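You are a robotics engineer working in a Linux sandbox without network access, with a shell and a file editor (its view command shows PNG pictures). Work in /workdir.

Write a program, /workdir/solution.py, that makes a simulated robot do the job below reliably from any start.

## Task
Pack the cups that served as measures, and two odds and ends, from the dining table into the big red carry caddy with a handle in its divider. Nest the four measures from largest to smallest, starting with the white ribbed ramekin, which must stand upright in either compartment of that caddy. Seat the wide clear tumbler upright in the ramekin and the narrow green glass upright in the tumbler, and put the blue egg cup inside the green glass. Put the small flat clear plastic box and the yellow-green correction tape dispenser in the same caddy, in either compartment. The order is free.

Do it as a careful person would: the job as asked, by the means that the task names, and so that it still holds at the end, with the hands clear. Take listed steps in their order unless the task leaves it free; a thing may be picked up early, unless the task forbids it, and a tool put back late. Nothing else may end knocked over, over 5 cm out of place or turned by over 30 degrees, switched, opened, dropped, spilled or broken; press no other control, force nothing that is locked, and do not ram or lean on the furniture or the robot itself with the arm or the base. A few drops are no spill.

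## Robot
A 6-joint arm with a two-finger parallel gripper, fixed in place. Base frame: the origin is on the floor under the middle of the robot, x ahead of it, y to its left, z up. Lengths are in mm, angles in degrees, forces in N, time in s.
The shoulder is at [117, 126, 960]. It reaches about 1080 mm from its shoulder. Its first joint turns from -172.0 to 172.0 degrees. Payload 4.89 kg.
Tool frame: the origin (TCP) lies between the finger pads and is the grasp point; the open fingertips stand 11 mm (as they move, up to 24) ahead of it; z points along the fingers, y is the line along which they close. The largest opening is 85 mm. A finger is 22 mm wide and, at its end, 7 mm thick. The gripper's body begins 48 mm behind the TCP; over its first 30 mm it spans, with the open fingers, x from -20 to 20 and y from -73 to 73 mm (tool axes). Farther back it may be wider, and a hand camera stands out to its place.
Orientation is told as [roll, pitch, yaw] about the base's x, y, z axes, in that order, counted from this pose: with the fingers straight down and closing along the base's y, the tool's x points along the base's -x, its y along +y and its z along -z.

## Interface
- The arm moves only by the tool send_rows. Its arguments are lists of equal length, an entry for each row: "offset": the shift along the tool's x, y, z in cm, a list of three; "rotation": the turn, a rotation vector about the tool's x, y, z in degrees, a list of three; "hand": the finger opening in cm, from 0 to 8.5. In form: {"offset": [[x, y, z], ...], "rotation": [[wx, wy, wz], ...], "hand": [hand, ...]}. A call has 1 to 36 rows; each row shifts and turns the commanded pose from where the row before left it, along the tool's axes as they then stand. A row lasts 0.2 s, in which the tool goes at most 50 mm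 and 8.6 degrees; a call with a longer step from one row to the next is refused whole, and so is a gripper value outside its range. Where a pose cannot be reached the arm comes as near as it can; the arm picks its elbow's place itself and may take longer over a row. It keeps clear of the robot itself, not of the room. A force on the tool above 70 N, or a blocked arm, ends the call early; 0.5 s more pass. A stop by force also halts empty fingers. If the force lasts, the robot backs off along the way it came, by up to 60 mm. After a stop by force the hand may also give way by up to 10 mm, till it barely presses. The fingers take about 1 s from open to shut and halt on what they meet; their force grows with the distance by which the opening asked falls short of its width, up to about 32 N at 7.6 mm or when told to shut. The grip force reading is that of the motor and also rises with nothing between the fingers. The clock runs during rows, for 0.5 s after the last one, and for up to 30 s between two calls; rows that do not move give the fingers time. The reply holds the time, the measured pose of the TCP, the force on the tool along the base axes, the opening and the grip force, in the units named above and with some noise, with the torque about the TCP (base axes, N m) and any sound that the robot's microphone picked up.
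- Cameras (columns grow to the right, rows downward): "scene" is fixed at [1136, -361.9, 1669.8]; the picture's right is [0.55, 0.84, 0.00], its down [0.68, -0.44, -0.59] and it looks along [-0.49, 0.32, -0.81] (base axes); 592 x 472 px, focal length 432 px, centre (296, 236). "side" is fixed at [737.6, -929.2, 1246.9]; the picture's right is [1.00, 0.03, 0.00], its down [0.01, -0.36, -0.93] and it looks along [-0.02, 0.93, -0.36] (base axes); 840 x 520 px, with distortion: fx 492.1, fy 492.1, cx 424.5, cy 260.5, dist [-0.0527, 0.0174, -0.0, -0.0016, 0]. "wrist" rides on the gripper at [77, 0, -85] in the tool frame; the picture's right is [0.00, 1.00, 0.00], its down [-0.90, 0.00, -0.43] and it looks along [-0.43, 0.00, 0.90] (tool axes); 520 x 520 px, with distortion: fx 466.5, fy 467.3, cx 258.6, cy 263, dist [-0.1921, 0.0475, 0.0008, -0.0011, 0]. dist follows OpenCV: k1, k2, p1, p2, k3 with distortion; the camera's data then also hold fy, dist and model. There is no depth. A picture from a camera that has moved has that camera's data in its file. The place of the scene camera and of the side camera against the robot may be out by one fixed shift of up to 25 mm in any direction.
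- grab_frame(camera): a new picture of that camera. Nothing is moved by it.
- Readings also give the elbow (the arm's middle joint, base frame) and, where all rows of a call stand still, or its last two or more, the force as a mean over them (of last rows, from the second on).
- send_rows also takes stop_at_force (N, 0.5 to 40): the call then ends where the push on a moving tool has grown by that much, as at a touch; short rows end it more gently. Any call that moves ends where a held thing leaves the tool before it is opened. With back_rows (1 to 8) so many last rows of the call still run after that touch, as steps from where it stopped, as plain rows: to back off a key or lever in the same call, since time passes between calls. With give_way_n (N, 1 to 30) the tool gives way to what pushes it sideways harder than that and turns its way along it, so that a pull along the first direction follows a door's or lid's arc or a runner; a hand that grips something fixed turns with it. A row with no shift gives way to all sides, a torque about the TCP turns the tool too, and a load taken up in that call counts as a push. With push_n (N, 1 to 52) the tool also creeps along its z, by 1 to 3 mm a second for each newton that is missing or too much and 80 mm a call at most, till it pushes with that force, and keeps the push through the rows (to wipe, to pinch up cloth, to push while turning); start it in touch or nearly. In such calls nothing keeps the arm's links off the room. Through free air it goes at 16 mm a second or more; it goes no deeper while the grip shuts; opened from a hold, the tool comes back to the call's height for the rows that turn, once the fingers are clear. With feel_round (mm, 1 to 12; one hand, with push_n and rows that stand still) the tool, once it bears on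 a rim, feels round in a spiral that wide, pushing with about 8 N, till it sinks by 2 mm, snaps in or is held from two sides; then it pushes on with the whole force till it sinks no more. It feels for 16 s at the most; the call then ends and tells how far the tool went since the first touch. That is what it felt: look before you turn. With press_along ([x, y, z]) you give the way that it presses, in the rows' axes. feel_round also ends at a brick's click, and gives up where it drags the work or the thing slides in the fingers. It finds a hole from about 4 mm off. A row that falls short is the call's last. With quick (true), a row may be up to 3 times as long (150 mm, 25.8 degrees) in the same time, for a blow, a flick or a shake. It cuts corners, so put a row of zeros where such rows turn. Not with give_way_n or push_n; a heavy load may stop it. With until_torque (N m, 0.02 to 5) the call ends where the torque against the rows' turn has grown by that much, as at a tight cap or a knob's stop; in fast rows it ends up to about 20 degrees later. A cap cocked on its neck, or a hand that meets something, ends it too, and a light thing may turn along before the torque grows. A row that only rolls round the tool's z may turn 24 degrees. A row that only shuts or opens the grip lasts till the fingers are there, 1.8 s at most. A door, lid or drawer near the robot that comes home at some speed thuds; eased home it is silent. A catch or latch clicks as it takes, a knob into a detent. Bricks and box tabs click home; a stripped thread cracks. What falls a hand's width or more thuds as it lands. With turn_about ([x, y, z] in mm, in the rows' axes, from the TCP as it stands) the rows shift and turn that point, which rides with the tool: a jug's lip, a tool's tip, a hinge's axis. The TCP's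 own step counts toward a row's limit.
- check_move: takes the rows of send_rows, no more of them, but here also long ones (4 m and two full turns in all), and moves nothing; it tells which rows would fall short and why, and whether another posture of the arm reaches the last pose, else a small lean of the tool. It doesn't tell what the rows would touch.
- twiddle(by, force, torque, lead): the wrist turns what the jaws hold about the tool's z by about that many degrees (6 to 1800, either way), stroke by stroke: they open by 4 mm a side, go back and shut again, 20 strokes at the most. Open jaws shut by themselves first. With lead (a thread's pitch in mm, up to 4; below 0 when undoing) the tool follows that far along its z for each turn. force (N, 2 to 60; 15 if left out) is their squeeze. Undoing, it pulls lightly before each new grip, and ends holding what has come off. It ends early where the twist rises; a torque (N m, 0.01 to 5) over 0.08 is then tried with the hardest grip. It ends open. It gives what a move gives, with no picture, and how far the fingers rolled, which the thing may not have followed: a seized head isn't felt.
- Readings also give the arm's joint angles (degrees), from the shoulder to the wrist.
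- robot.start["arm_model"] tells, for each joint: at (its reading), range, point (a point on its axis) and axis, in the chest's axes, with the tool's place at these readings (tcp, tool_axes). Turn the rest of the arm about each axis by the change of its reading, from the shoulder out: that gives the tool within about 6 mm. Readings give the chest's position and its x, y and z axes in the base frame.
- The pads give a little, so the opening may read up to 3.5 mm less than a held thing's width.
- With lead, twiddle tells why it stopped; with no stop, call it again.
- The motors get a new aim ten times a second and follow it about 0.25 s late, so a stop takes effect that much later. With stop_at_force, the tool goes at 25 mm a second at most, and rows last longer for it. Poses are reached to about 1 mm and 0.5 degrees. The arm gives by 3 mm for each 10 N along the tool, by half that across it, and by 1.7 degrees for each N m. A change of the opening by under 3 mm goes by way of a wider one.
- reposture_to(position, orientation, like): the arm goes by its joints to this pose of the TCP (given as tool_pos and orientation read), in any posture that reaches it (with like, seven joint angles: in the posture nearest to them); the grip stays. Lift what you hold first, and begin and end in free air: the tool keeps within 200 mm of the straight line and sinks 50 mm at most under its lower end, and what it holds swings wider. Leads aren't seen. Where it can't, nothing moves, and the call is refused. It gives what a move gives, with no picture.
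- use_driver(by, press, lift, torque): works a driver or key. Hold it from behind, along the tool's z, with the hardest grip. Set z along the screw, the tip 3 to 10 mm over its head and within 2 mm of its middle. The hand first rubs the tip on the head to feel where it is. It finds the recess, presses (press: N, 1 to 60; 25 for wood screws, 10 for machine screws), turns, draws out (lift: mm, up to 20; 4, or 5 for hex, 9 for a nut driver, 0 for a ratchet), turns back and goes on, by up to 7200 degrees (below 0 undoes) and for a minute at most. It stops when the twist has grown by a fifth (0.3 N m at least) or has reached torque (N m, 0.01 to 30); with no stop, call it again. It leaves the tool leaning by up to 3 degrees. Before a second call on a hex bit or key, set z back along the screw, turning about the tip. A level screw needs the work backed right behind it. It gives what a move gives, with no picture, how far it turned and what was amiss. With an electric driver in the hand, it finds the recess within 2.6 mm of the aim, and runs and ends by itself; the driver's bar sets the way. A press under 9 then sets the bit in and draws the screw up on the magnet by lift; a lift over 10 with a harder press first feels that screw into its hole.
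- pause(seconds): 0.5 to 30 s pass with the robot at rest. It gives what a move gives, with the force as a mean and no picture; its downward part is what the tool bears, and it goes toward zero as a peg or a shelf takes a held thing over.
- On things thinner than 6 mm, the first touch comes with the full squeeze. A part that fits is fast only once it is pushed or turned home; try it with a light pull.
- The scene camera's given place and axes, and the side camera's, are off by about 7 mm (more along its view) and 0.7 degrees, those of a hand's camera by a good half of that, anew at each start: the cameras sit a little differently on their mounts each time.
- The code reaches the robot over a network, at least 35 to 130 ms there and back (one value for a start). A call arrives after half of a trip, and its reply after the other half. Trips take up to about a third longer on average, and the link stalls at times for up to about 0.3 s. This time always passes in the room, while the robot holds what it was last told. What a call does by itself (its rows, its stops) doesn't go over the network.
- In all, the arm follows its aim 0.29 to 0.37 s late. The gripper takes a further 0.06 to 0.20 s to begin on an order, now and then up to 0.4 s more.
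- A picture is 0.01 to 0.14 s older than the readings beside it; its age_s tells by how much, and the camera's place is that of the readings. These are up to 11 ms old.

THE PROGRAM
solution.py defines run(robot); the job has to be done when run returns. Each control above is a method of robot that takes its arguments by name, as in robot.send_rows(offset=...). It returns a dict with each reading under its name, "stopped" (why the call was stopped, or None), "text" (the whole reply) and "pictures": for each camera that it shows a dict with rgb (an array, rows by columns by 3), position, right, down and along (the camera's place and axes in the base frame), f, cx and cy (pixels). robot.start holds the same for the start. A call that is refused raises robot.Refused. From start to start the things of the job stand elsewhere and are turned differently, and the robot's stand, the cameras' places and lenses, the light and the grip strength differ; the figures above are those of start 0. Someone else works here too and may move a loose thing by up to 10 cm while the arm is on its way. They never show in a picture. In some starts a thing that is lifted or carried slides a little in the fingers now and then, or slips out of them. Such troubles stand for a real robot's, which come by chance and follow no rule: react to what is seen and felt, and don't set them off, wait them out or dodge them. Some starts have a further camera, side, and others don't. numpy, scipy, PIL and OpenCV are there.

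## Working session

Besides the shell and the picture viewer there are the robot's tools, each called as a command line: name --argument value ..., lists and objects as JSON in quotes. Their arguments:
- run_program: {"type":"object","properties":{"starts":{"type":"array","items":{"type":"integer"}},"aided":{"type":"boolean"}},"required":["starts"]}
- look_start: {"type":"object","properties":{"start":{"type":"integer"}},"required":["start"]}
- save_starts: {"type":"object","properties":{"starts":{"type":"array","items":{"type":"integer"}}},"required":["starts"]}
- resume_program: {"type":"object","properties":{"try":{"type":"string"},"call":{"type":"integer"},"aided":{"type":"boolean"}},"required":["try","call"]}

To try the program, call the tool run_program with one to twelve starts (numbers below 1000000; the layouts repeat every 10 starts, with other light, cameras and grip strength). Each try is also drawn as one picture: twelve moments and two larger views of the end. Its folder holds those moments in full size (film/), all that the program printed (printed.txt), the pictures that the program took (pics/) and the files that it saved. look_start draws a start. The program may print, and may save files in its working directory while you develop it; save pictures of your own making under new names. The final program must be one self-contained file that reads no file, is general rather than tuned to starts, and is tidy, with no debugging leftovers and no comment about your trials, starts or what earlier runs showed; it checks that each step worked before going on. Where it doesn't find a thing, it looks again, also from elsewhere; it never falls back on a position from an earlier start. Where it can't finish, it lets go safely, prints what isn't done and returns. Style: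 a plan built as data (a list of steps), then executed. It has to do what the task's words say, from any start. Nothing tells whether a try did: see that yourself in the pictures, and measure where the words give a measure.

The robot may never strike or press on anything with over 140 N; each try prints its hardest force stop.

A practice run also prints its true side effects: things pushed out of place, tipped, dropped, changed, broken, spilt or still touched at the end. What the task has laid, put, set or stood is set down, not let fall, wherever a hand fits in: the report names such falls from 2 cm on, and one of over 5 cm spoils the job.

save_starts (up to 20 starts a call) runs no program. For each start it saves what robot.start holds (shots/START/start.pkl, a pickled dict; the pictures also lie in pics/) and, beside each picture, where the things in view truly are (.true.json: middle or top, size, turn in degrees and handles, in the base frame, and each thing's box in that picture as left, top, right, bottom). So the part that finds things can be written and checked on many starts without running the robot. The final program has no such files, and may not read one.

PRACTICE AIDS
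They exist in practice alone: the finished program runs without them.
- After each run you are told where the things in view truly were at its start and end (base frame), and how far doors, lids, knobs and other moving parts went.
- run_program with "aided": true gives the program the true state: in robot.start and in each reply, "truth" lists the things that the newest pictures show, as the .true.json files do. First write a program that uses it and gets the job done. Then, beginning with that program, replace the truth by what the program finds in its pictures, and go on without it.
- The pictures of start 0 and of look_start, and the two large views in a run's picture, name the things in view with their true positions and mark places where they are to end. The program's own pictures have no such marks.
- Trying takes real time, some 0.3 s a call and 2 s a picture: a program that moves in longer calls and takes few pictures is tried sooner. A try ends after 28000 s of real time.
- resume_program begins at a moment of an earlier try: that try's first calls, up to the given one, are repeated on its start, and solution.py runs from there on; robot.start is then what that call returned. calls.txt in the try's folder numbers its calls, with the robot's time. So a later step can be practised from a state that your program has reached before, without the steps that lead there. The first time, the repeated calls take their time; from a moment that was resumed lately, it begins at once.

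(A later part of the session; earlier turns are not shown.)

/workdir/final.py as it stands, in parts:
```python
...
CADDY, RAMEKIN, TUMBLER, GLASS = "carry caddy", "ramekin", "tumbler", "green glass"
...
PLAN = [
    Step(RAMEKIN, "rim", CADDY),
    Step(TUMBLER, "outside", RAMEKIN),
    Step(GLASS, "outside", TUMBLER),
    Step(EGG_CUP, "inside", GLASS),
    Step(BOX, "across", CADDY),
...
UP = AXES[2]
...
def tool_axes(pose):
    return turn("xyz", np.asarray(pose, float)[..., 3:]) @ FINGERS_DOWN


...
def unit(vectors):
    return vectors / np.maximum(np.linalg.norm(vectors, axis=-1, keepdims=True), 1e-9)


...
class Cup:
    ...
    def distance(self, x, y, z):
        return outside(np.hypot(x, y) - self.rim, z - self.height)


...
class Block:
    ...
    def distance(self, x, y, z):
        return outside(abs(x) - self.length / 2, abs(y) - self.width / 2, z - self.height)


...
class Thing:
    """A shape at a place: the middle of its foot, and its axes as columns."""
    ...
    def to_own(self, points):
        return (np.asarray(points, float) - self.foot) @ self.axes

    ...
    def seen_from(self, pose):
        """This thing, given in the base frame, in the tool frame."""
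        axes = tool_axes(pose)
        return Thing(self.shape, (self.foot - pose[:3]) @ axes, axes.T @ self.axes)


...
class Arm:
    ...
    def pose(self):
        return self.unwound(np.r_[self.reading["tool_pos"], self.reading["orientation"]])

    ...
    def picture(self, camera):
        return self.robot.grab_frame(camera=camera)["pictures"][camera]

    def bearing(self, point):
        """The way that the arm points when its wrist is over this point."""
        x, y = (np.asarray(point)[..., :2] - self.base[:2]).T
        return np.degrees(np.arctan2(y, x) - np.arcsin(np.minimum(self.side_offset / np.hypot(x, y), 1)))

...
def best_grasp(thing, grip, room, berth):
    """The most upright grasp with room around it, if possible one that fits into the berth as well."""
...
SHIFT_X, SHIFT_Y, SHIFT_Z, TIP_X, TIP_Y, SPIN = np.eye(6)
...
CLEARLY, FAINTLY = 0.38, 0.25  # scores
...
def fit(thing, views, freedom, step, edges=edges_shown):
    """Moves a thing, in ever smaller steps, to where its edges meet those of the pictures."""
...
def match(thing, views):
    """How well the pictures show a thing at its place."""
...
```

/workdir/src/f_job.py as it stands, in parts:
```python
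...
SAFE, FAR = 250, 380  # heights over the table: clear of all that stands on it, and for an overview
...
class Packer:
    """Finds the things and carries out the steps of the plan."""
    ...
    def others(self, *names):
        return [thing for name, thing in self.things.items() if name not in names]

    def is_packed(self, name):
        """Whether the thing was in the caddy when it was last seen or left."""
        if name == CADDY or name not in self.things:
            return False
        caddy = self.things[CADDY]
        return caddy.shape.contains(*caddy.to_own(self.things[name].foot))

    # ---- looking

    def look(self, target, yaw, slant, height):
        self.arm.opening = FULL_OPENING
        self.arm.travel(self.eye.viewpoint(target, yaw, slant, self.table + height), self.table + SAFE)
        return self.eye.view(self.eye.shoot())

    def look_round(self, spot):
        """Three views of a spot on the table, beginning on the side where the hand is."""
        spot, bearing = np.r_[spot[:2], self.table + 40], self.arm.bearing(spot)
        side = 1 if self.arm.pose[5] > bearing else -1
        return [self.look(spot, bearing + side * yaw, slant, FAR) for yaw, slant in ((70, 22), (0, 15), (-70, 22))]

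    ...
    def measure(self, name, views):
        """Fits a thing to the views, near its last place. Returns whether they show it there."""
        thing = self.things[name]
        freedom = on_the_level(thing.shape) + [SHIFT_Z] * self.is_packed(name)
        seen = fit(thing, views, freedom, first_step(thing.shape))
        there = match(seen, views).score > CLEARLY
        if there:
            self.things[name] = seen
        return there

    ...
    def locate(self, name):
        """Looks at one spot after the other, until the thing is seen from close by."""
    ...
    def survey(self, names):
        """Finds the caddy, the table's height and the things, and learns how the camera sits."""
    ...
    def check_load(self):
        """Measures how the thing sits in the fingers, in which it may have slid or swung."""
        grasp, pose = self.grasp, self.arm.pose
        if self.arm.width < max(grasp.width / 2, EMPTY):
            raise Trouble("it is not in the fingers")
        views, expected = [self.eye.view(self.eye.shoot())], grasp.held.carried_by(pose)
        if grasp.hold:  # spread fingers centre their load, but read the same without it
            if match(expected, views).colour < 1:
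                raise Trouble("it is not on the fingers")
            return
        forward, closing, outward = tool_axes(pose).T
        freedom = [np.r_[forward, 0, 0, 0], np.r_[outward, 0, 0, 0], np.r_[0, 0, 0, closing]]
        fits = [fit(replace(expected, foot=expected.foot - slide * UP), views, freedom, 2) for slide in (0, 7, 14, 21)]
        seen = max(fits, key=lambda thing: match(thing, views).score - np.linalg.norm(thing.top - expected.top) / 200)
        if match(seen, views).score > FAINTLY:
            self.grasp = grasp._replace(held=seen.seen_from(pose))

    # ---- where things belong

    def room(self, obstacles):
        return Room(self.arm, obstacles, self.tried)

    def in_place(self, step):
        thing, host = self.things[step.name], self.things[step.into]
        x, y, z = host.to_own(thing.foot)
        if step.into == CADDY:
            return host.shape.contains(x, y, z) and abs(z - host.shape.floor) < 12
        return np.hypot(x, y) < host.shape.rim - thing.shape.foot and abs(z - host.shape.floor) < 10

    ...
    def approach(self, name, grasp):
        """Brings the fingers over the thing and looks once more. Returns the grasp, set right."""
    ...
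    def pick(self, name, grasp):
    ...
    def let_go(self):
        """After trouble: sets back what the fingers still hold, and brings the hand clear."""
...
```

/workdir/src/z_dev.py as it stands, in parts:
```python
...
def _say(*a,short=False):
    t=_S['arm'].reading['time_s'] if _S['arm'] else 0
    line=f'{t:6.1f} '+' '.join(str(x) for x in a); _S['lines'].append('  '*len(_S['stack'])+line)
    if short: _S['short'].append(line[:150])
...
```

```bash
cd /workdir && sort -k2,2 -s load.txt | grep -vE " (tumbl|green) " | cut -c6-
```

```text
31 clear 39  tilt 0  | nom f -0.1 z -1.1 t 0.3 0.45 | f -0.1 z -0.8 t 0.3 0.43 | f -0.1 z -0.3 t 1.5 0.42 | f -5.2 z -4.2 t 0.7 0.55
31 clear 40  tilt 1  | nom f -0.2 z -0.2 t 0.8 0.59 | f -0.2 z  0.3 t 0.8 0.66 | f -0.2 z  0.3 t 0.5 0.66 | f -1.0 z -0.3 t 1.1 0.69
32 clear 53  tilt 0  | nom f -1.5 z  1.3 t 0.2 0.57 | f -1.5 z  0.3 t 0.2 0.66 | f -1.5 z  0.3 t 0.4 0.69 | f -1.7 z  0.1 t 0.4 0.70
32 clear 54  tilt 1  | nom f -1.6 z  0.9 t 0.7 0.54 | f -1.6 z -0.3 t 0.7 0.69 | f -1.6 z -0.3 t 1.0 0.68 | f -1.7 z -0.3 t 1.4 0.68
33 clear 46  tilt 2  | nom f -1.4 z  2.3 t 0.2 0.11 | f -1.4 z -0.4 t 0.2 0.57 | f -1.4 z -0.9 t 1.5 0.68 | f  0.1 z -0.6 t 1.8 0.72
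33 clear 47  tilt 1  | nom f -1.8 z  1.4 t 1.3 0.01 | f -1.8 z -1.3 t 1.3 0.47 | f -1.8 z -2.1 t 0.4 0.52 | f -3.0 z -2.9 t 1.1 0.61
34 clear 39  tilt 0  | nom f -1.3 z -1.1 t 0.2 0.37 | f -1.3 z -0.6 t 0.2 0.38 | f -1.3 z -0.6 t 0.8 0.42 | f -6.2 z -4.4 t 1.2 0.52
34 clear 40  tilt 1  | nom f -1.2 z -1.3 t 1.1 0.57 | f -1.2 z -0.8 t 1.1 0.59 | f -1.2 z -0.8 t 0.4 0.62 | f -0.4 z -0.0 t 1.1 0.65
35 clear 51  tilt 0  | nom f  1.1 z  0.1 t 0.0 0.17 | f  1.1 z  1.4 t 0.0 0.30 | f  1.1 z  1.9 t 2.4 0.33 | f -6.3 z -3.9 t 1.0 0.55
35 clear 52  tilt 1  | nom f  1.3 z -0.2 t 1.0 0.21 | f  1.3 z  1.3 t 1.0 0.49 | f  1.3 z  1.6 t 2.0 0.54 | f -0.7 z -0.4 t 1.0 0.66
36 clear 47  tilt 0  | nom f -0.6 z -0.7 t 0.1 0.35 | f -0.6 z  0.3 t 0.1 0.33 | f -0.6 z  0.3 t 1.4 0.35 | f -7.2 z -5.1 t 1.7 0.52
36 clear 48  tilt 2  | nom f  0.2 z -0.7 t 1.5 0.40 | f  0.2 z  0.8 t 1.5 0.65 | f  0.2 z  0.8 t 1.8 0.66 | f -0.5 z  0.2 t 1.5 0.68
38 clear 51  tilt 3  | nom f -1.7 z  3.7 t 0.4 0.05 | f -1.7 z -2.0 t 0.4 0.31 | f -1.7 z -0.5 t 2.8 0.36 | f -4.4 z-10.8 t 6.1 0.34
38 clear 52  tilt 9  | nom f -1.9 z  3.7 t 5.9 0.14 | f -1.9 z -0.3 t 5.9 0.49 | f -1.9 z -0.3 t 9.0 0.69 | f -2.2 z -0.6 t 9.3 0.69
39 clear 39  tilt 2  | nom f  0.4 z  5.0 t 0.3 0.05 | f  0.4 z  1.3 t 0.3 0.48 | f  0.4 z  0.8 t 1.4 0.47 | f -1.2 z -0.0 t 1.4 0.53
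39 clear 40  tilt 3  | nom f -0.5 z  9.7 t 1.6 -0.10 | f -0.5 z -0.3 t 1.6 0.49 | f -0.5 z -0.3 t 2.8 0.72 | f -0.8 z  0.1 t 0.8 0.72
35 clear 58  tilt 0  | nom f -1.3 z -1.7 t 0.2 0.49 | f -1.3 z -0.7 t 0.2 0.53 | f -1.3 z -0.9 t 0.9 0.56 | f -4.6 z -3.0 t 0.5 0.54
35 clear 59  tilt 1  | nom f -1.5 z -1.3 t 0.5 0.56 | f -1.5 z -0.5 t 0.5 0.66 | f -1.5 z -0.5 t 0.5 0.66 | f -1.2 z -0.2 t 0.5 0.66
37 clear 52  tilt 0  | nom f -2.6 z  0.3 t 0.3 0.31 | f -2.6 z -1.9 t 0.3 0.45 | f -2.6 z -1.4 t 0.8 0.49 | f -6.9 z -5.1 t 1.9 0.52
37 clear 53  tilt 1  | nom f -2.2 z  2.9 t 1.4 0.12 | f -2.2 z -0.8 t 1.4 0.49 | f -2.2 z -1.1 t 1.3 0.62 | f -0.8 z  0.2 t 0.3 0.67
40 clear 60  tilt 0  | nom f -0.7 z -3.2 t 0.1 0.17 | f -0.7 z -1.2 t 0.1 0.52 | f -0.7 z -0.9 t 1.6 0.52 | f -7.4 z -6.3 t 1.1 0.55
40 clear 61  tilt 1  | nom f -0.3 z -2.8 t 1.0 0.25 | f -0.3 z -0.0 t 1.0 0.65 | f -0.3 z -0.0 t 1.4 0.66 | f -1.2 z -1.0 t 0.7 0.66
41 clear 63  tilt 0  | nom f -2.5 z -0.7 t 0.3 0.34 | f -2.5 z -1.9 t 0.3 0.49 | f -2.5 z -2.2 t 0.2 0.50 | f -4.2 z -2.8 t 0.2 0.51
41 clear 64  tilt 0  | nom f -2.9 z  0.2 t 0.4 0.47 | f -2.9 z -0.8 t 0.4 0.63 | f -2.9 z -0.8 t 0.1 0.63 | f -0.9 z  0.1 t 0.7 0.69
42 clear 69  tilt 0  | nom f  1.5 z -1.0 t 0.1 0.03 | f  1.5 z  0.5 t 0.1 0.20 | f  1.5 z -3.5 t 9.5 0.17 | f -7.3 z -5.0 t 1.0 0.53
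42 clear 70  tilt 0  | nom f  2.2 z -0.8 t 0.3 0.10 | f  2.2 z  1.5 t 0.3 0.47 | f  2.2 z  1.7 t 1.3 0.56 | f  0.3 z  0.2 t 0.4 0.69
43 clear 52  tilt 0  | nom f -0.1 z  1.0 t 0.1 0.61 | f -0.1 z -0.2 t 0.1 0.67 | f -0.1 z  0.3 t 0.9 0.68 | f -0.9 z -0.4 t 0.6 0.69
43 clear 53  tilt 1  | nom f -0.1 z  0.9 t 0.7 0.53 | f -0.1 z -0.1 t 0.7 0.65 | f -0.1 z -0.1 t 0.4 0.66 | f -0.7 z -0.8 t 0.7 0.65
44 clear 53  tilt 0  | nom f -2.1 z  0.1 t 0.1 0.30 | f -2.1 z -2.1 t 0.1 0.49 | f -2.1 z -2.1 t 0.3 0.52 | f -6.8 z -6.0 t 2.1 0.53
44 clear 54  tilt 2  | nom f -2.2 z  0.1 t 1.7 0.43 | f -2.2 z -1.4 t 1.7 0.64 | f -2.2 z -1.6 t 1.0 0.66 | f -1.9 z -1.2 t 1.4 0.66
45 clear 69  tilt 0  | nom f -3.8 z -2.5 t 0.0 0.40 | f -3.8 z -1.0 t 0.0 0.48 | f -3.8 z -1.0 t 0.7 0.52 | f -5.9 z -3.0 t 0.7 0.52
45 clear 70  tilt 1  | nom f -3.5 z -2.8 t 0.8 0.49 | f -3.5 z -1.8 t 0.8 0.55 | f -3.5 z -1.8 t 1.1 0.54 | f -0.8 z -0.8 t 0.8 0.62
46 clear 52  tilt 0  | nom f -1.6 z -2.0 t 0.0 0.42 | f -1.6 z -2.5 t 0.0 0.42 | f -1.6 z -3.0 t 2.7 0.44 | f -6.9 z -6.1 t 2.0 0.47
46 clear 53  tilt 2  | nom f -2.4 z -2.2 t 1.7 0.58 | f -2.4 z -1.7 t 1.7 0.60 | f -2.4 z -1.9 t 1.4 0.62 | f -2.3 z -1.9 t 1.4 0.62
47 clear 64  tilt 0  | nom f -1.5 z -1.6 t 0.1 0.47 | f -1.5 z -1.3 t 0.1 0.47 | f -1.5 z -1.3 t 0.8 0.49 | f -1.2 z -1.0 t 0.8 0.48
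47 clear 65  tilt 1  | nom f -1.3 z -1.0 t 0.9 0.67 | f -1.3 z -0.7 t 0.9 0.68 | f -1.3 z -0.7 t 1.2 0.68 | f -1.1 z -0.6 t 1.2 0.69
48 clear 52  tilt 0  | nom f -2.9 z -2.0 t 0.4 0.34 | f -2.9 z -1.5 t 0.4 0.35 | f -2.9 z -1.7 t 0.7 0.36 | f -1.3 z -1.3 t 0.7 0.38
48 clear 53  tilt 3  | nom f -3.3 z  0.8 t 0.4 0.12 | f -3.3 z -1.2 t 0.4 0.53 | f -3.3 z -2.4 t 2.8 0.63 | f -2.1 z -2.2 t 3.8 0.66
49 clear 70  tilt 0  | nom f  0.4 z -0.7 t 0.2 0.37 | f  0.4 z -0.2 t 0.2 0.39 | f  0.4 z -0.2 t 1.8 0.41 | f -4.4 z -3.0 t 0.2 0.45
49 clear 71  tilt 2  | nom f  0.4 z -0.8 t 1.9 0.55 | f  0.4 z -0.3 t 1.9 0.57 | f  0.4 z -0.3 t 2.9 0.59 | f -1.0 z -1.6 t 1.9 0.60
31 corre 46  tilt 0  | nom f -0.6 z  0.2 t 0.1 0.55 | f -0.6 z  0.2 t 0.1 0.55 | f -0.6 z  0.2 t 0.2 0.54 | f -0.9 z -0.0 t 0.1 0.56
31 corre 47  tilt 0  | nom f -1.1 z  0.6 t 0.2 0.55 | f -1.1 z  0.1 t 0.2 0.53 | f -1.1 z  0.9 t 2.1 0.57 | f -0.7 z  1.4 t 2.7 0.57
32 corre 60  tilt 0  | nom f  0.1 z -0.5 t 0.1 0.54 | f  0.1 z  0.2 t 0.1 0.55 | f  0.1 z  0.7 t 1.1 0.58 | f -0.3 z  0.7 t 1.1 0.60
32 corre 61  tilt 1  | nom f -0.3 z -0.0 t 0.8 0.48 | f -0.3 z  1.2 t 0.8 0.53 | f -0.3 z  1.7 t 2.4 0.55 | f -0.8 z  1.3 t 2.1 0.56
33 corre 53  tilt 23 | nom f  1.0 z  8.6 t23.2 0.22 | f  1.0 z  5.6 t23.2 0.35 | f  1.0 z  5.3 t24.6 0.35 | f -0.7 z  0.3 t23.3 0.52
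33 corre 54  tilt 2  | nom f  0.3 z 12.3 t 2.1 0.02 | f  0.3 z  0.3 t 2.1 0.49 | f  0.3 z  1.6 t 0.9 0.52 | f -1.7 z -1.5 t 3.4 0.55
34 corre 46  tilt 0  | nom f -1.1 z  0.2 t 0.2 0.63 | f -1.1 z  1.4 t 0.2 0.70 | f -1.1 z  1.4 t 0.9 0.71 | f -0.9 z  1.8 t 1.2 0.70
34 corre 47  tilt 1  | nom f -1.2 z  0.3 t 1.0 0.61 | f -1.2 z  0.6 t 1.0 0.63 | f -1.2 z  0.8 t 0.7 0.64 | f  0.3 z  2.4 t 1.3 0.68
35 corre 58  tilt 0  | nom f -1.8 z -1.0 t 0.3 0.44 | f -1.8 z  0.5 t 0.3 0.44 | f -1.8 z -2.0 t 2.0 0.56 | f -1.2 z -2.0 t 2.0 0.57
35 corre 59  tilt 2  | nom f -1.5 z -0.7 t 2.4 0.35 | f -1.5 z -0.5 t 2.4 0.28 | f -1.5 z -2.0 t 0.4 0.47 | f -3.4 z -2.1 t 0.4 0.61
35 corre 63  tilt 0  | nom f  0.2 z  1.7 t 0.2 0.46 | f  0.2 z  1.2 t 0.2 0.53 | f  0.2 z  1.2 t 1.5 0.53 | f  0.8 z  1.2 t 1.5 0.54
35 corre 64  tilt 2  | nom f  0.0 z  1.4 t 1.6 0.32 | f  0.0 z  0.1 t 1.6 0.43 | f  0.0 z  0.4 t 0.4 0.51 | f  2.2 z  0.4 t 0.7 0.57
35 corre 68  tilt 0  | nom f -3.3 z -0.2 t 0.1 0.49 | f -3.3 z -0.2 t 0.1 0.49 | f -3.3 z -2.2 t 2.8 0.52 | f -4.0 z -2.2 t 2.8 0.54
35 corre 69  tilt 3  | nom f -3.1 z -0.6 t 3.0 0.34 | f -3.1 z -0.1 t 3.0 0.40 | f -3.1 z -2.9 t 0.3 0.52 | f -4.4 z -3.2 t 0.3 0.55
35 corre 73  tilt 0  | nom f -0.2 z -0.6 t 0.4 0.47 | f -0.2 z -0.6 t 0.4 0.47 | f -0.2 z  0.9 t 3.9 0.50 | f -1.3 z -0.7 t 2.0 0.50
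35 corre 74  tilt 2  | nom f -0.1 z -0.5 t 2.0 0.52 | f -0.1 z  1.5 t 2.0 0.59 | f -0.1 z  1.5 t 1.6 0.61 | f  0.6 z  2.6 t 3.2 0.62
35 corre 78  tilt 0  | nom f -0.9 z -2.0 t 0.0 0.45 | f -0.9 z -1.5 t 0.0 0.47 | f -0.9 z -1.0 t 2.0 0.51 | f -0.8 z -0.9 t 2.0 0.49
35 corre 79  tilt 1  | nom f -1.0 z -2.4 t 0.7 0.45 | f -1.0 z -0.4 t 0.7 0.58 | f -1.0 z  0.6 t 1.9 0.62 | f  0.2 z  2.4 t 3.9 0.65
35 corre 83  tilt 0  | nom f -0.7 z -2.2 t 0.0 0.41 | f -0.7 z -1.2 t 0.0 0.44 | f -0.7 z -0.5 t 2.6 0.53 | f -1.3 z -0.8 t 2.3 0.53
35 corre 84  tilt 0  | nom f -0.6 z -1.6 t 0.4 0.49 | f -0.6 z -0.3 t 0.4 0.59 | f -0.6 z  0.2 t 1.6 0.59 | f -0.2 z  0.8 t 2.2 0.61
35 corre 94  tilt 0  | nom f -1.0 z -0.4 t 0.4 0.45 | f -1.0 z -0.7 t 0.4 0.45 | f -1.0 z  0.3 t 4.1 0.47 | f -1.6 z -0.7 t 2.2 0.50
35 corre 95  tilt 2  | nom f -0.9 z  0.5 t 2.0 0.61 | f -0.9 z  1.0 t 2.0 0.61 | f -0.9 z  1.7 t 0.3 0.66 | f  0.1 z  3.2 t 2.2 0.67
35 corre 99  tilt 0  | nom f -1.8 z -0.8 t 0.0 0.33 | f -1.8 z -1.8 t 0.0 0.37 | f -1.8 z -0.6 t 3.3 0.44 | f -1.8 z -0.3 t 3.3 0.43
35 corre 100 tilt 3  | nom f -1.3 z -1.4 t 3.3 0.57 | f -1.3 z -1.4 t 3.3 0.57 | f -1.3 z -1.4 t 2.7 0.58 | f  0.0 z  0.6 t 0.1 0.59
35 corre 104 tilt 0  | nom f  0.1 z -1.9 t 0.1 0.25 | f  0.1 z -0.2 t 0.1 0.37 | f  0.1 z  1.6 t 4.6 0.41 | f -2.0 z -0.8 t 1.3 0.48
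35 corre 105 tilt 1  | nom f  0.4 z -2.9 t 1.3 0.32 | f  0.4 z  1.1 t 1.3 0.60 | f  0.4 z  1.1 t 2.6 0.59 | f  0.4 z  1.1 t 2.6 0.59
35 corre 109 tilt 0  | nom f -0.6 z -1.7 t 0.1 0.51 | f -0.6 z -1.5 t 0.1 0.51 | f -0.6 z -0.5 t 2.4 0.53 | f -0.7 z -0.6 t 2.4 0.53
35 corre 110 tilt 2  | nom f -1.3 z -1.6 t 2.4 0.56 | f -1.3 z -0.6 t 2.4 0.62 | f -1.3 z -0.3 t 1.4 0.64 | f -0.2 z  1.1 t 0.5 0.65
35 corre 114 tilt 0  | nom f -0.4 z  0.6 t 0.4 0.48 | f -0.4 z -0.4 t 0.4 0.52 | f -0.4 z  0.6 t 3.6 0.54 | f -0.4 z  0.6 t 3.6 0.54
35 corre 115 tilt 4  | nom f -0.6 z  0.5 t 3.5 0.65 | f -0.6 z -0.0 t 3.5 0.65 | f -0.6 z -0.0 t 2.5 0.67 | f  0.1 z  1.1 t 0.9 0.65
36 corre 54  tilt 6  | nom f -1.6 z -2.1 t 5.9 0.41 | f -1.6 z -0.9 t 5.9 0.51 | f -1.6 z -1.6 t 6.2 0.54 | f  0.6 z  2.0 t 6.9 0.62
36 corre 55  tilt 3  | nom f -2.5 z  4.7 t 0.8 0.26 | f -2.5 z  0.5 t 0.8 0.54 | f -2.5 z -1.5 t 5.9 0.49 | f -0.1 z  2.2 t 0.7 0.63
38 corre 58  tilt 0  | nom f -1.3 z  0.5 t 0.1 0.63 | f -1.3 z  1.0 t 0.1 0.63 | f -1.3 z  1.2 t 1.3 0.63 | f -1.5 z  1.0 t 0.7 0.63
38 corre 59  tilt 1  | nom f -0.9 z  4.6 t 0.1 0.40 | f -0.9 z  0.3 t 0.1 0.67 | f -0.9 z  0.3 t 0.7 0.66 | f -0.6 z  1.1 t 2.0 0.67
39 corre 46  tilt 0  | nom f -1.7 z -3.0 t 0.2 0.36 | f -1.7 z -1.0 t 0.2 0.54 | f -1.7 z -1.3 t 0.3 0.55 | f -0.5 z  0.6 t 2.4 0.62
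39 corre 47  tilt 2  | nom f -2.0 z  2.9 t 0.8 0.27 | f -2.0 z  0.4 t 0.8 0.49 | f -2.0 z -2.3 t 5.7 0.49 | f  0.1 z  1.6 t 0.5 0.65
35 corre 76  tilt 5  | nom f -1.6 z -0.8 t 5.8 0.51 | f -1.6 z -1.0 t 5.8 0.52 | f -1.6 z -1.0 t 5.8 0.48 | f -0.2 z -0.1 t 6.0 0.52
35 corre 77  tilt 1  | nom f -1.4 z -1.4 t 1.8 0.50 | f -1.4 z -1.4 t 1.8 0.50 | f -1.4 z -1.2 t 2.1 0.52 | f  2.0 z  0.8 t 0.2 0.65
35 corre 84  tilt 0  | nom f -0.3 z -0.8 t 0.1 0.40 | f -0.3 z -0.0 t 0.1 0.40 | f -0.3 z  1.0 t 4.2 0.38 | f -0.7 z  0.0 t 2.6 0.40
35 corre 85  tilt 2  | nom f -1.1 z -0.9 t 2.5 0.48 | f -1.1 z -0.6 t 2.5 0.51 | f -1.1 z -0.6 t 2.5 0.51 | f  0.3 z  1.7 t 1.1 0.56
37 corre 62  tilt 5  | nom f -2.1 z 19.1 t 0.0 -0.04 | f -2.1 z  0.8 t 0.0 0.63 | f -2.1 z  0.3 t 1.6 0.62 | f -1.3 z  1.3 t 1.3 0.64
37 corre 74  tilt 90 | nom f -2.1 z  0.4 t 0.1 0.46 | f -2.1 z -0.6 t 0.1 0.46 | f -2.1 z -3.1 t 6.0 0.58 | f -1.6 z -2.2 t 4.8 0.62
37 corre 75  tilt 90 | nom f -1.6 z  1.1 t 4.8 0.46 | f -1.6 z  0.6 t 4.8 0.45 | f -1.6 z -2.4 t 1.7 0.47 | f -0.8 z -1.0 t 0.5 0.54
40 corre 70  tilt 5  | nom f -1.0 z  8.6 t 0.3 0.02 | f -1.0 z  0.6 t 0.3 0.67 | f -1.0 z  0.6 t 0.4 0.68 | f -1.0 z  0.4 t 0.5 0.67
40 corre 71  tilt 2  | nom f -1.3 z  8.8 t 2.9 0.27 | f -1.3 z  0.5 t 2.9 0.61 | f -1.3 z -2.0 t 3.0 0.54 | f  0.8 z  2.0 t 3.6 0.68
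41 corre 73  tilt 0  | nom f -1.4 z  1.6 t 0.0 0.42 | f -1.4 z  0.1 t 0.0 0.42 | f -1.4 z  0.1 t 0.0 0.42 | f -0.9 z  0.3 t 0.3 0.45
41 corre 74  tilt 0  | nom f -0.9 z  1.6 t 0.4 0.45 | f -0.9 z -0.1 t 0.4 0.45 | f -0.9 z -0.1 t 0.4 0.46 | f  0.3 z  1.5 t 1.7 0.48
42 corre 79  tilt 0  | nom f -0.6 z  4.7 t 0.1 0.23 | f -0.6 z -0.6 t 0.1 0.61 | f -0.6 z  0.2 t 2.3 0.64 | f -1.6 z -0.9 t 1.3 0.67
42 corre 80  tilt 2  | nom f  0.1 z  5.2 t 1.5 0.28 | f  0.1 z  1.2 t 1.5 0.63 | f  0.1 z  0.7 t 0.8 0.60 | f  0.6 z  1.2 t 1.5 0.61
43 corre 62  tilt 23 | nom f -0.8 z -4.2 t23.4 0.18 | f -0.8 z -1.4 t23.4 0.28 | f -0.8 z -4.9 t25.8 0.46 | f -2.2 z -1.8 t23.4 0.55
43 corre 63  tilt 1  | nom f -1.0 z -5.0 t 0.2 0.13 | f -1.0 z -1.2 t 0.2 0.62 | f -1.0 z -1.0 t 0.1 0.59 | f  0.3 z  0.8 t 3.1 0.66
44 corre 63  tilt 0  | nom f -2.7 z -0.1 t 0.4 0.31 | f -2.7 z -2.1 t 0.4 0.66 | f -2.7 z -2.8 t 2.6 0.64 | f -1.2 z -0.4 t 1.0 0.71
44 corre 64  tilt 1  | nom f -2.9 z  0.1 t 1.6 0.44 | f -2.9 z -1.7 t 1.6 0.52 | f -2.9 z -3.2 t 4.9 0.48 | f -0.7 z  0.9 t 1.7 0.65
45 corre 79  tilt 0  | nom f -1.9 z -0.7 t 0.3 0.43 | f -1.9 z -0.7 t 0.3 0.43 | f -1.9 z -1.0 t 1.0 0.48 | f -2.0 z -0.0 t 1.7 0.54
45 corre 80  tilt 0  | nom f -1.6 z  2.6 t 1.8 0.00 | f -1.6 z -1.4 t 1.8 0.53 | f -1.6 z  0.1 t 0.8 0.58 | f  0.6 z -1.7 t 4.7 0.52
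45 corre 87  tilt 0  | nom f  0.3 z -0.9 t 0.6 0.36 | f  0.3 z  2.4 t 0.6 0.44 | f  0.3 z  2.9 t 5.0 0.52 | f  0.9 z  3.4 t 4.7 0.53
45 corre 88  tilt 5  | nom f  0.3 z -1.6 t 5.1 0.39 | f  0.3 z  2.4 t 5.1 0.44 | f  0.3 z  2.4 t 1.8 0.50 | f  0.0 z  1.6 t 6.4 0.53
45 corre 95  tilt 5  | nom f -1.8 z 15.9 t 0.3 0.10 | f -1.8 z  0.9 t 0.3 0.45 | f -1.8 z -1.1 t 5.1 0.52 | f  0.1 z  2.1 t 0.3 0.55
45 corre 96  tilt 4  | nom f -1.9 z 16.2 t 0.6 -0.06 | f -1.9 z  1.7 t 0.6 0.61 | f -1.9 z -0.3 t 4.6 0.56 | f -0.1 z  2.7 t 0.3 0.67
46 corre 62  tilt 6  | nom f -1.5 z -3.5 t 6.1 0.28 | f -1.5 z -0.3 t 6.1 0.40 | f -1.5 z -0.8 t 6.1 0.39 | f -3.1 z -2.7 t 6.5 0.46
46 corre 63  tilt 2  | nom f -1.6 z -3.1 t 2.2 0.25 | f -1.6 z -0.3 t 2.2 0.38 | f -1.6 z  0.4 t 3.5 0.39 | f -2.1 z -1.2 t 0.9 0.38
47 corre 74  tilt 0  | nom f -1.1 z -1.8 t 0.3 0.33 | f -1.1 z -0.0 t 0.3 0.41 | f -1.1 z  0.2 t 0.5 0.43 | f -2.3 z -1.2 t 1.5 0.47
47 corre 75  tilt 1  | nom f -1.0 z -2.4 t 0.9 0.49 | f -1.0 z -1.4 t 0.9 0.59 | f -1.0 z -1.2 t 1.6 0.61 | f -0.4 z -0.4 t 2.5 0.62
48 corre 62  tilt 10 | nom f -2.7 z 10.3 t 0.6 0.18 | f -2.7 z -0.7 t 0.6 0.51 | f -2.7 z -3.2 t 8.0 0.58 | f -2.4 z -1.8 t 4.4 0.61
48 corre 63  tilt 6  | nom f -3.1 z 10.2 t 4.8 0.29 | f -3.1 z  1.9 t 4.8 0.40 | f -3.1 z  8.9 t18.5 0.53 | f  0.1 z  3.6 t 4.8 0.66
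49 corre 80  tilt 0  | nom f -1.6 z  1.0 t 0.4 0.49 | f -1.6 z -0.5 t 0.4 0.65 | f -1.6 z -0.5 t 0.4 0.67 | f -0.4 z  1.1 t 2.6 0.67
49 corre 81  tilt 3  | nom f -1.4 z  0.9 t 2.2 0.43 | f -1.4 z -0.6 t 2.2 0.58 | f -1.4 z -0.6 t 2.5 0.60 | f  0.5 z  1.4 t 0.1 0.64
31 ramek 11  tilt 2  | nom f -0.6 z -0.9 t 0.2 0.29 | f -0.6 z -4.7 t 0.2 0.42 | f -0.6 z -5.4 t 2.6 0.41 | f  1.1 z -1.0 t 1.8 0.47
31 ramek 12  tilt 1  | nom f -1.4 z -0.6 t 1.6 0.24 | f -1.4 z -3.6 t 1.6 0.40 | f -1.4 z -5.9 t 1.1 0.40 | f -0.3 z -2.7 t 0.5 0.46
32 ramek 15  tilt 2  | nom f -0.1 z -2.7 t 0.3 0.44 | f -0.1 z -2.7 t 0.3 0.44 | f -0.1 z -3.4 t 2.6 0.50 | f -0.4 z -4.2 t 2.9 0.51
32 ramek 16  tilt 2  | nom f -0.2 z -2.7 t 0.3 0.33 | f -0.2 z -2.4 t 0.3 0.33 | f -0.2 z -4.2 t 3.2 0.41 | f  0.7 z -0.7 t 2.3 0.53
33 ramek 11  tilt 2  | nom f -0.6 z -2.6 t 0.2 0.33 | f -0.6 z -4.9 t 0.2 0.40 | f -0.6 z -5.6 t 1.6 0.42 | f  1.1 z -0.9 t 1.6 0.48
33 ramek 12  tilt 1  | nom f -0.7 z -1.3 t 0.6 0.24 | f -0.7 z -3.8 t 0.6 0.36 | f -0.7 z -5.8 t 1.5 0.39 | f  1.2 z -1.9 t 1.8 0.53
34 ramek 11  tilt 2  | nom f -0.9 z -1.7 t 0.4 0.34 | f -0.9 z -4.7 t 0.4 0.40 | f -0.9 z -5.2 t 2.3 0.44 | f  0.9 z -1.3 t 1.5 0.47
34 ramek 12  tilt 2  | nom f -1.0 z -1.7 t 2.8 0.27 | f -1.0 z -4.7 t 2.8 0.36 | f -1.0 z -5.0 t 0.5 0.37 | f  0.5 z -3.1 t 0.4 0.53
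35 ramek 15  tilt 2  | nom f -0.2 z -1.3 t 0.1 0.41 | f -0.2 z -2.8 t 0.1 0.42 | f -0.2 z -3.1 t 2.9 0.53 | f  0.1 z -2.8 t 2.9 0.53
35 ramek 16  tilt 2  | nom f -1.2 z -1.9 t 2.6 0.33 | f -1.2 z -4.4 t 2.6 0.36 | f -1.2 z -5.9 t 1.2 0.46 | f -0.0 z -2.5 t 0.4 0.47
36 ramek 11  tilt 2  | nom f -0.7 z -0.4 t 0.1 0.38 | f -0.7 z -2.6 t 0.1 0.40 | f -0.7 z -4.1 t 3.3 0.48 | f  0.6 z  0.1 t 2.1 0.49
36 ramek 12  tilt 2  | nom f -1.2 z -0.5 t 1.7 0.27 | f -1.2 z -3.5 t 1.7 0.43 | f -1.2 z -5.3 t 0.6 0.46 | f -0.4 z -4.3 t 1.2 0.49
38 ramek 15  tilt 2  | nom f -1.0 z  0.1 t 0.2 0.22 | f -1.0 z -4.1 t 0.2 0.44 | f -1.0 z -5.6 t 2.7 0.46 | f  0.3 z -1.7 t 1.9 0.50
38 ramek 16  tilt 2  | nom f -1.4 z  0.1 t 2.0 0.34 | f -1.4 z -1.2 t 2.0 0.43 | f -1.4 z -4.2 t 0.7 0.41 | f -0.5 z -2.0 t 0.4 0.52
39 ramek 11  tilt 1  | nom f -1.0 z -0.1 t 0.4 0.22 | f -1.0 z -5.1 t 0.4 0.42 | f -1.0 z -4.6 t 2.2 0.46 | f  0.2 z -0.6 t 1.6 0.46
39 ramek 12  tilt 2  | nom f -0.6 z -0.8 t 1.0 0.15 | f -0.6 z -5.8 t 1.0 0.38 | f -0.6 z -6.0 t 0.5 0.41 | f  1.0 z -1.4 t 0.2 0.50
35 ramek 21  tilt 2  | nom f -0.9 z -0.9 t 0.3 0.31 | f -0.9 z -4.2 t 0.3 0.39 | f -0.9 z -5.7 t 3.2 0.45 | f  0.6 z -1.9 t 2.7 0.53
35 ramek 22  tilt 2  | nom f -1.0 z -0.3 t 2.7 0.28 | f -1.0 z -3.3 t 2.7 0.36 | f -1.0 z -5.1 t 0.2 0.40 | f  1.4 z  0.8 t 1.0 0.48
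37 ramek 15  tilt 1  | nom f -0.8 z -0.7 t 0.1 0.29 | f -0.8 z -3.7 t 0.1 0.40 | f -0.8 z -4.9 t 2.5 0.42 | f  1.0 z -0.2 t 2.0 0.49
37 ramek 16  tilt 2  | nom f -0.3 z  3.4 t 1.9 0.18 | f -0.3 z -3.6 t 1.9 0.41 | f -0.3 z -5.9 t 0.2 0.42 | f  0.9 z -2.5 t 0.2 0.53
40 ramek 15  tilt 2  | nom f -1.2 z -2.3 t 0.3 0.32 | f -1.2 z -6.6 t 0.3 0.40 | f -1.2 z -6.1 t 2.6 0.44 | f  0.3 z -3.1 t 2.6 0.51
40 ramek 16  tilt 2  | nom f -1.5 z -2.8 t 2.2 0.21 | f -1.5 z -5.3 t 2.2 0.32 | f -1.5 z -6.6 t 0.3 0.36 | f  0.8 z -2.0 t 0.3 0.48
41 ramek 15  tilt 2  | nom f -1.6 z  0.6 t 0.1 0.22 | f -1.6 z -3.4 t 0.1 0.45 | f -1.6 z -4.4 t 2.3 0.49 | f -0.9 z -3.9 t 2.9 0.53
41 ramek 16  tilt 2  | nom f -1.0 z -0.4 t 1.3 0.22 | f -1.0 z -4.2 t 1.3 0.38 | f -1.0 z -5.7 t 1.6 0.42 | f  0.5 z -1.8 t 1.1 0.48
42 ramek 21  tilt 2  | nom f -0.6 z 23.4 t 0.1 0.02 | f -0.6 z  0.2 t 0.1 0.44 | f -0.6 z -3.3 t 3.7 0.51 | f  1.1 z  0.4 t 2.5 0.57
42 ramek 22  tilt 3  | nom f -0.3 z 25.6 t 2.5 -0.03 | f -0.3 z -2.6 t 2.5 0.42 | f -0.3 z -1.4 t 0.8 0.49 | f  0.2 z -0.9 t 1.1 0.47
43 ramek 15  tilt 2  | nom f -1.1 z -2.5 t 0.2 0.42 | f -1.1 z -4.3 t 0.2 0.45 | f -1.1 z -5.8 t 2.8 0.46 | f  0.2 z -3.0 t 2.5 0.51
43 ramek 16  tilt 2  | nom f -0.9 z -2.7 t 1.7 0.37 | f -0.9 z -4.4 t 1.7 0.46 | f -0.9 z -4.9 t 0.1 0.48 | f  0.0 z -4.2 t 0.9 0.54
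44 ramek 15  tilt 2  | nom f -1.2 z -3.6 t 0.1 0.38 | f -1.2 z -4.6 t 0.1 0.40 | f -1.2 z -5.8 t 2.3 0.46 | f -0.2 z -4.3 t 2.6 0.49
44 ramek 16  tilt 2  | nom f -0.9 z -3.5 t 1.7 0.39 | f -0.9 z -2.8 t 1.7 0.38 | f -0.9 z -5.0 t 1.0 0.39 | f  0.6 z -0.6 t 0.2 0.51
45 ramek 21  tilt 2  | nom f -0.4 z  3.8 t 0.2 0.25 | f -0.4 z -3.2 t 0.2 0.49 | f -0.4 z -4.4 t 3.1 0.51 | f  1.1 z  0.8 t 0.5 0.55
45 ramek 22  tilt 2  | nom f -0.4 z  4.1 t 0.3 0.18 | f -0.4 z -2.7 t 0.3 0.41 | f -0.4 z -3.9 t 2.9 0.50 | f  0.2 z -1.7 t 2.3 0.51
46 ramek 15  tilt 2  | nom f -0.5 z -3.1 t 0.1 0.38 | f -0.5 z -4.1 t 0.1 0.40 | f -0.5 z -5.6 t 2.8 0.43 | f  0.8 z -3.1 t 2.5 0.50
46 ramek 16  tilt 2  | nom f -1.2 z -3.8 t 2.3 0.35 | f -1.2 z -3.5 t 2.3 0.35 | f -1.2 z -5.3 t 1.2 0.47 | f -0.3 z -1.6 t 0.3 0.50
47 ramek 15  tilt 1  | nom f -0.1 z  2.3 t 0.4 0.21 | f -0.1 z -4.2 t 0.4 0.44 | f -0.1 z -6.2 t 1.5 0.47 | f  1.1 z -1.0 t 1.2 0.50
47 ramek 16  tilt 2  | nom f -0.2 z  2.3 t 0.7 0.17 | f -0.2 z -3.9 t 0.7 0.44 | f -0.2 z -5.7 t 1.6 0.46 | f  1.0 z -1.8 t 0.8 0.54
48 ramek 15  tilt 2  | nom f -0.3 z -2.2 t 0.2 0.39 | f -0.3 z -4.0 t 0.2 0.44 | f -0.3 z -3.7 t 2.3 0.47 | f  0.5 z -2.5 t 2.6 0.49
48 ramek 16  tilt 2  | nom f -0.8 z -1.7 t 2.7 0.23 | f -0.8 z -1.2 t 2.7 0.25 | f -0.8 z -6.0 t 0.6 0.30 | f  1.2 z  0.4 t 1.0 0.48
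49 ramek 15  tilt 2  | nom f -1.0 z -0.7 t 0.3 0.24 | f -1.0 z -6.4 t 0.3 0.45 | f -1.0 z -6.2 t 1.2 0.47 | f  1.0 z -1.7 t 1.5 0.50
49 ramek 16  tilt 2  | nom f -0.7 z -0.8 t 1.1 0.18 | f -0.7 z -6.0 t 1.1 0.43 | f -0.7 z -8.0 t 1.2 0.42 | f  1.2 z -4.8 t 1.5 0.54
```

```bash
cd /workdir && cp -r src old/src_v2 && python3 - <<'E'
import re
p='src/f_job.py'; s=open(p).read()
old=s[s.index("        forward, closing, outward = tool_axes(pose).T\n"):s.index("    # ---- where things belong")]
new='''        slides = [fit(replace(expected, foot=expected.foot - by * UP), views, [SHIFT_Z], 2) for by in (0, 7, 14, 21)]
        slid = max(slides, key=lambda thing: match(thing, views).score - abs(thing.foot - expected.foot)[2] / 200)
        forward, closing, outward = tool_axes(pose).T
        swung = fit(slid, views, [np.r_[forward, 0, 0, 0], np.r_[outward, 0, 0, 0], np.r_[0, 0, 0, closing]], 2)
        seen = swung if match(swung, views).score > match(slid, views).score + 0.1 else slid
        if match(seen, views).score > FAINTLY:
            self.grasp = grasp._replace(held=seen.seen_from(pose))

'''
s=s.replace(old,new)
s=s.replace('''        there = match(seen, views).score > CLEARLY
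''','''        there = match(seen, views).score > (FAINTLY if self.is_filled(name) else CLEARLY)
''')
s=s.replace('''    # ---- looking
''','''    def is_filled(self, name):
        """Whether another thing was in this cup, and so hid a part of it."""
        cup = self.things[name]
        return any(other.foot[2] > cup.foot[2] and cup.distance(other.foot) < -10 for other in self.others(name))

    # ---- looking
''')
s=s.replace('''        return np.hypot(x, y) < host.shape.rim - thing.shape.foot and abs(z - host.shape.floor) < 10''','''        return np.hypot(x, y) < host.shape.rim - thing.shape.foot and -20 < z - host.shape.floor < 10''')
open(p,'w').write(s)
E
cat > src/y_drop.py <<'E'


# ================================================================ practice: let things fall, then photograph them
def run(robot):
    pk = Packer(robot); arm = pk.arm
    rng = np.random.default_rng(int(abs(robot.start['pictures']['scene']['position'][0]) * 1000))
    pk.survey([s.name for s in PLAN])
    for step in PLAN[1:4] + PLAN[4:] + PLAN[:1]:
        _S['stack'][:] = ['drop:' + step.name]
        try:
            pk.locate(step.name)
            berth = pk.berth(PLAN[0])
            g = best_grasp(pk.things[step.name], step.grip, pk.room(pk.others(step.name)), berth)
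            pk.pick(step.name, pk.approach(step.name, g))
            way = unit(np.r_[(berth.feet[0] - arm.pose[:3])[:2], 0]); n = int(rng.integers(1, 4))
            poses = [arm.pose + np.r_[way * 25 * (i + 1), 0, 0, 6 * (i + 1)] for i in range(n + 1)]
            A = tool_axes(arm.pose); d = (way * 2.5 @ A).tolist()
            arm.reading = robot.send_rows(offset=[d] * (n + 1), rotation=[[0, 0, 0]] * (n + 1), hand=[arm.opening / 10] * (n - 1) + [pk.grasp.release / 10] * 2)
            arm.opening = pk.grasp.release; pk.grasp = None; arm.reading = robot.pause(seconds=3)
            arm.picture('scene'); t = _S['truth'][step.name]; c = np.array(t['centre'], float)
            _say('fell', step.name, 'from', pk.things[step.name].foot.round(), 'to', c, 'tilt', t['tilt'], 'rel', pk.things[CADDY].to_own(c).round(), short=True)
            if c[2] > 700:
                _S['stack'][:] = ['round:' + step.name]; pk.look_round(c + np.r_[rng.uniform(-70, 70, 2), 0])
                _S['stack'][:] = ['close:' + step.name]
                for slant in (5, 22): pk.look(c + 20 * UP, arm.bearing(c), slant, SAFE)
            pk.things[step.name] = Thing(Cup(t['size'][2], 60, 60, 1, 1), np.r_[c[:2], pk.table])
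        except Trouble:
            pk.let_go()
E
cat > mk.sh <<'E'
#!/bin/bash
cd /workdir; cat src/[a-f]_*.py > final.py
if [ "$1" = dev ]; then cat final.py $2 src/z_dev.py > solution.py; else cp final.py solution.py; fi
python3 -c "import solution" && wc -l solution.py
E
./mk.sh dev src/y_drop.py
```

```text
1265 solution.py
```

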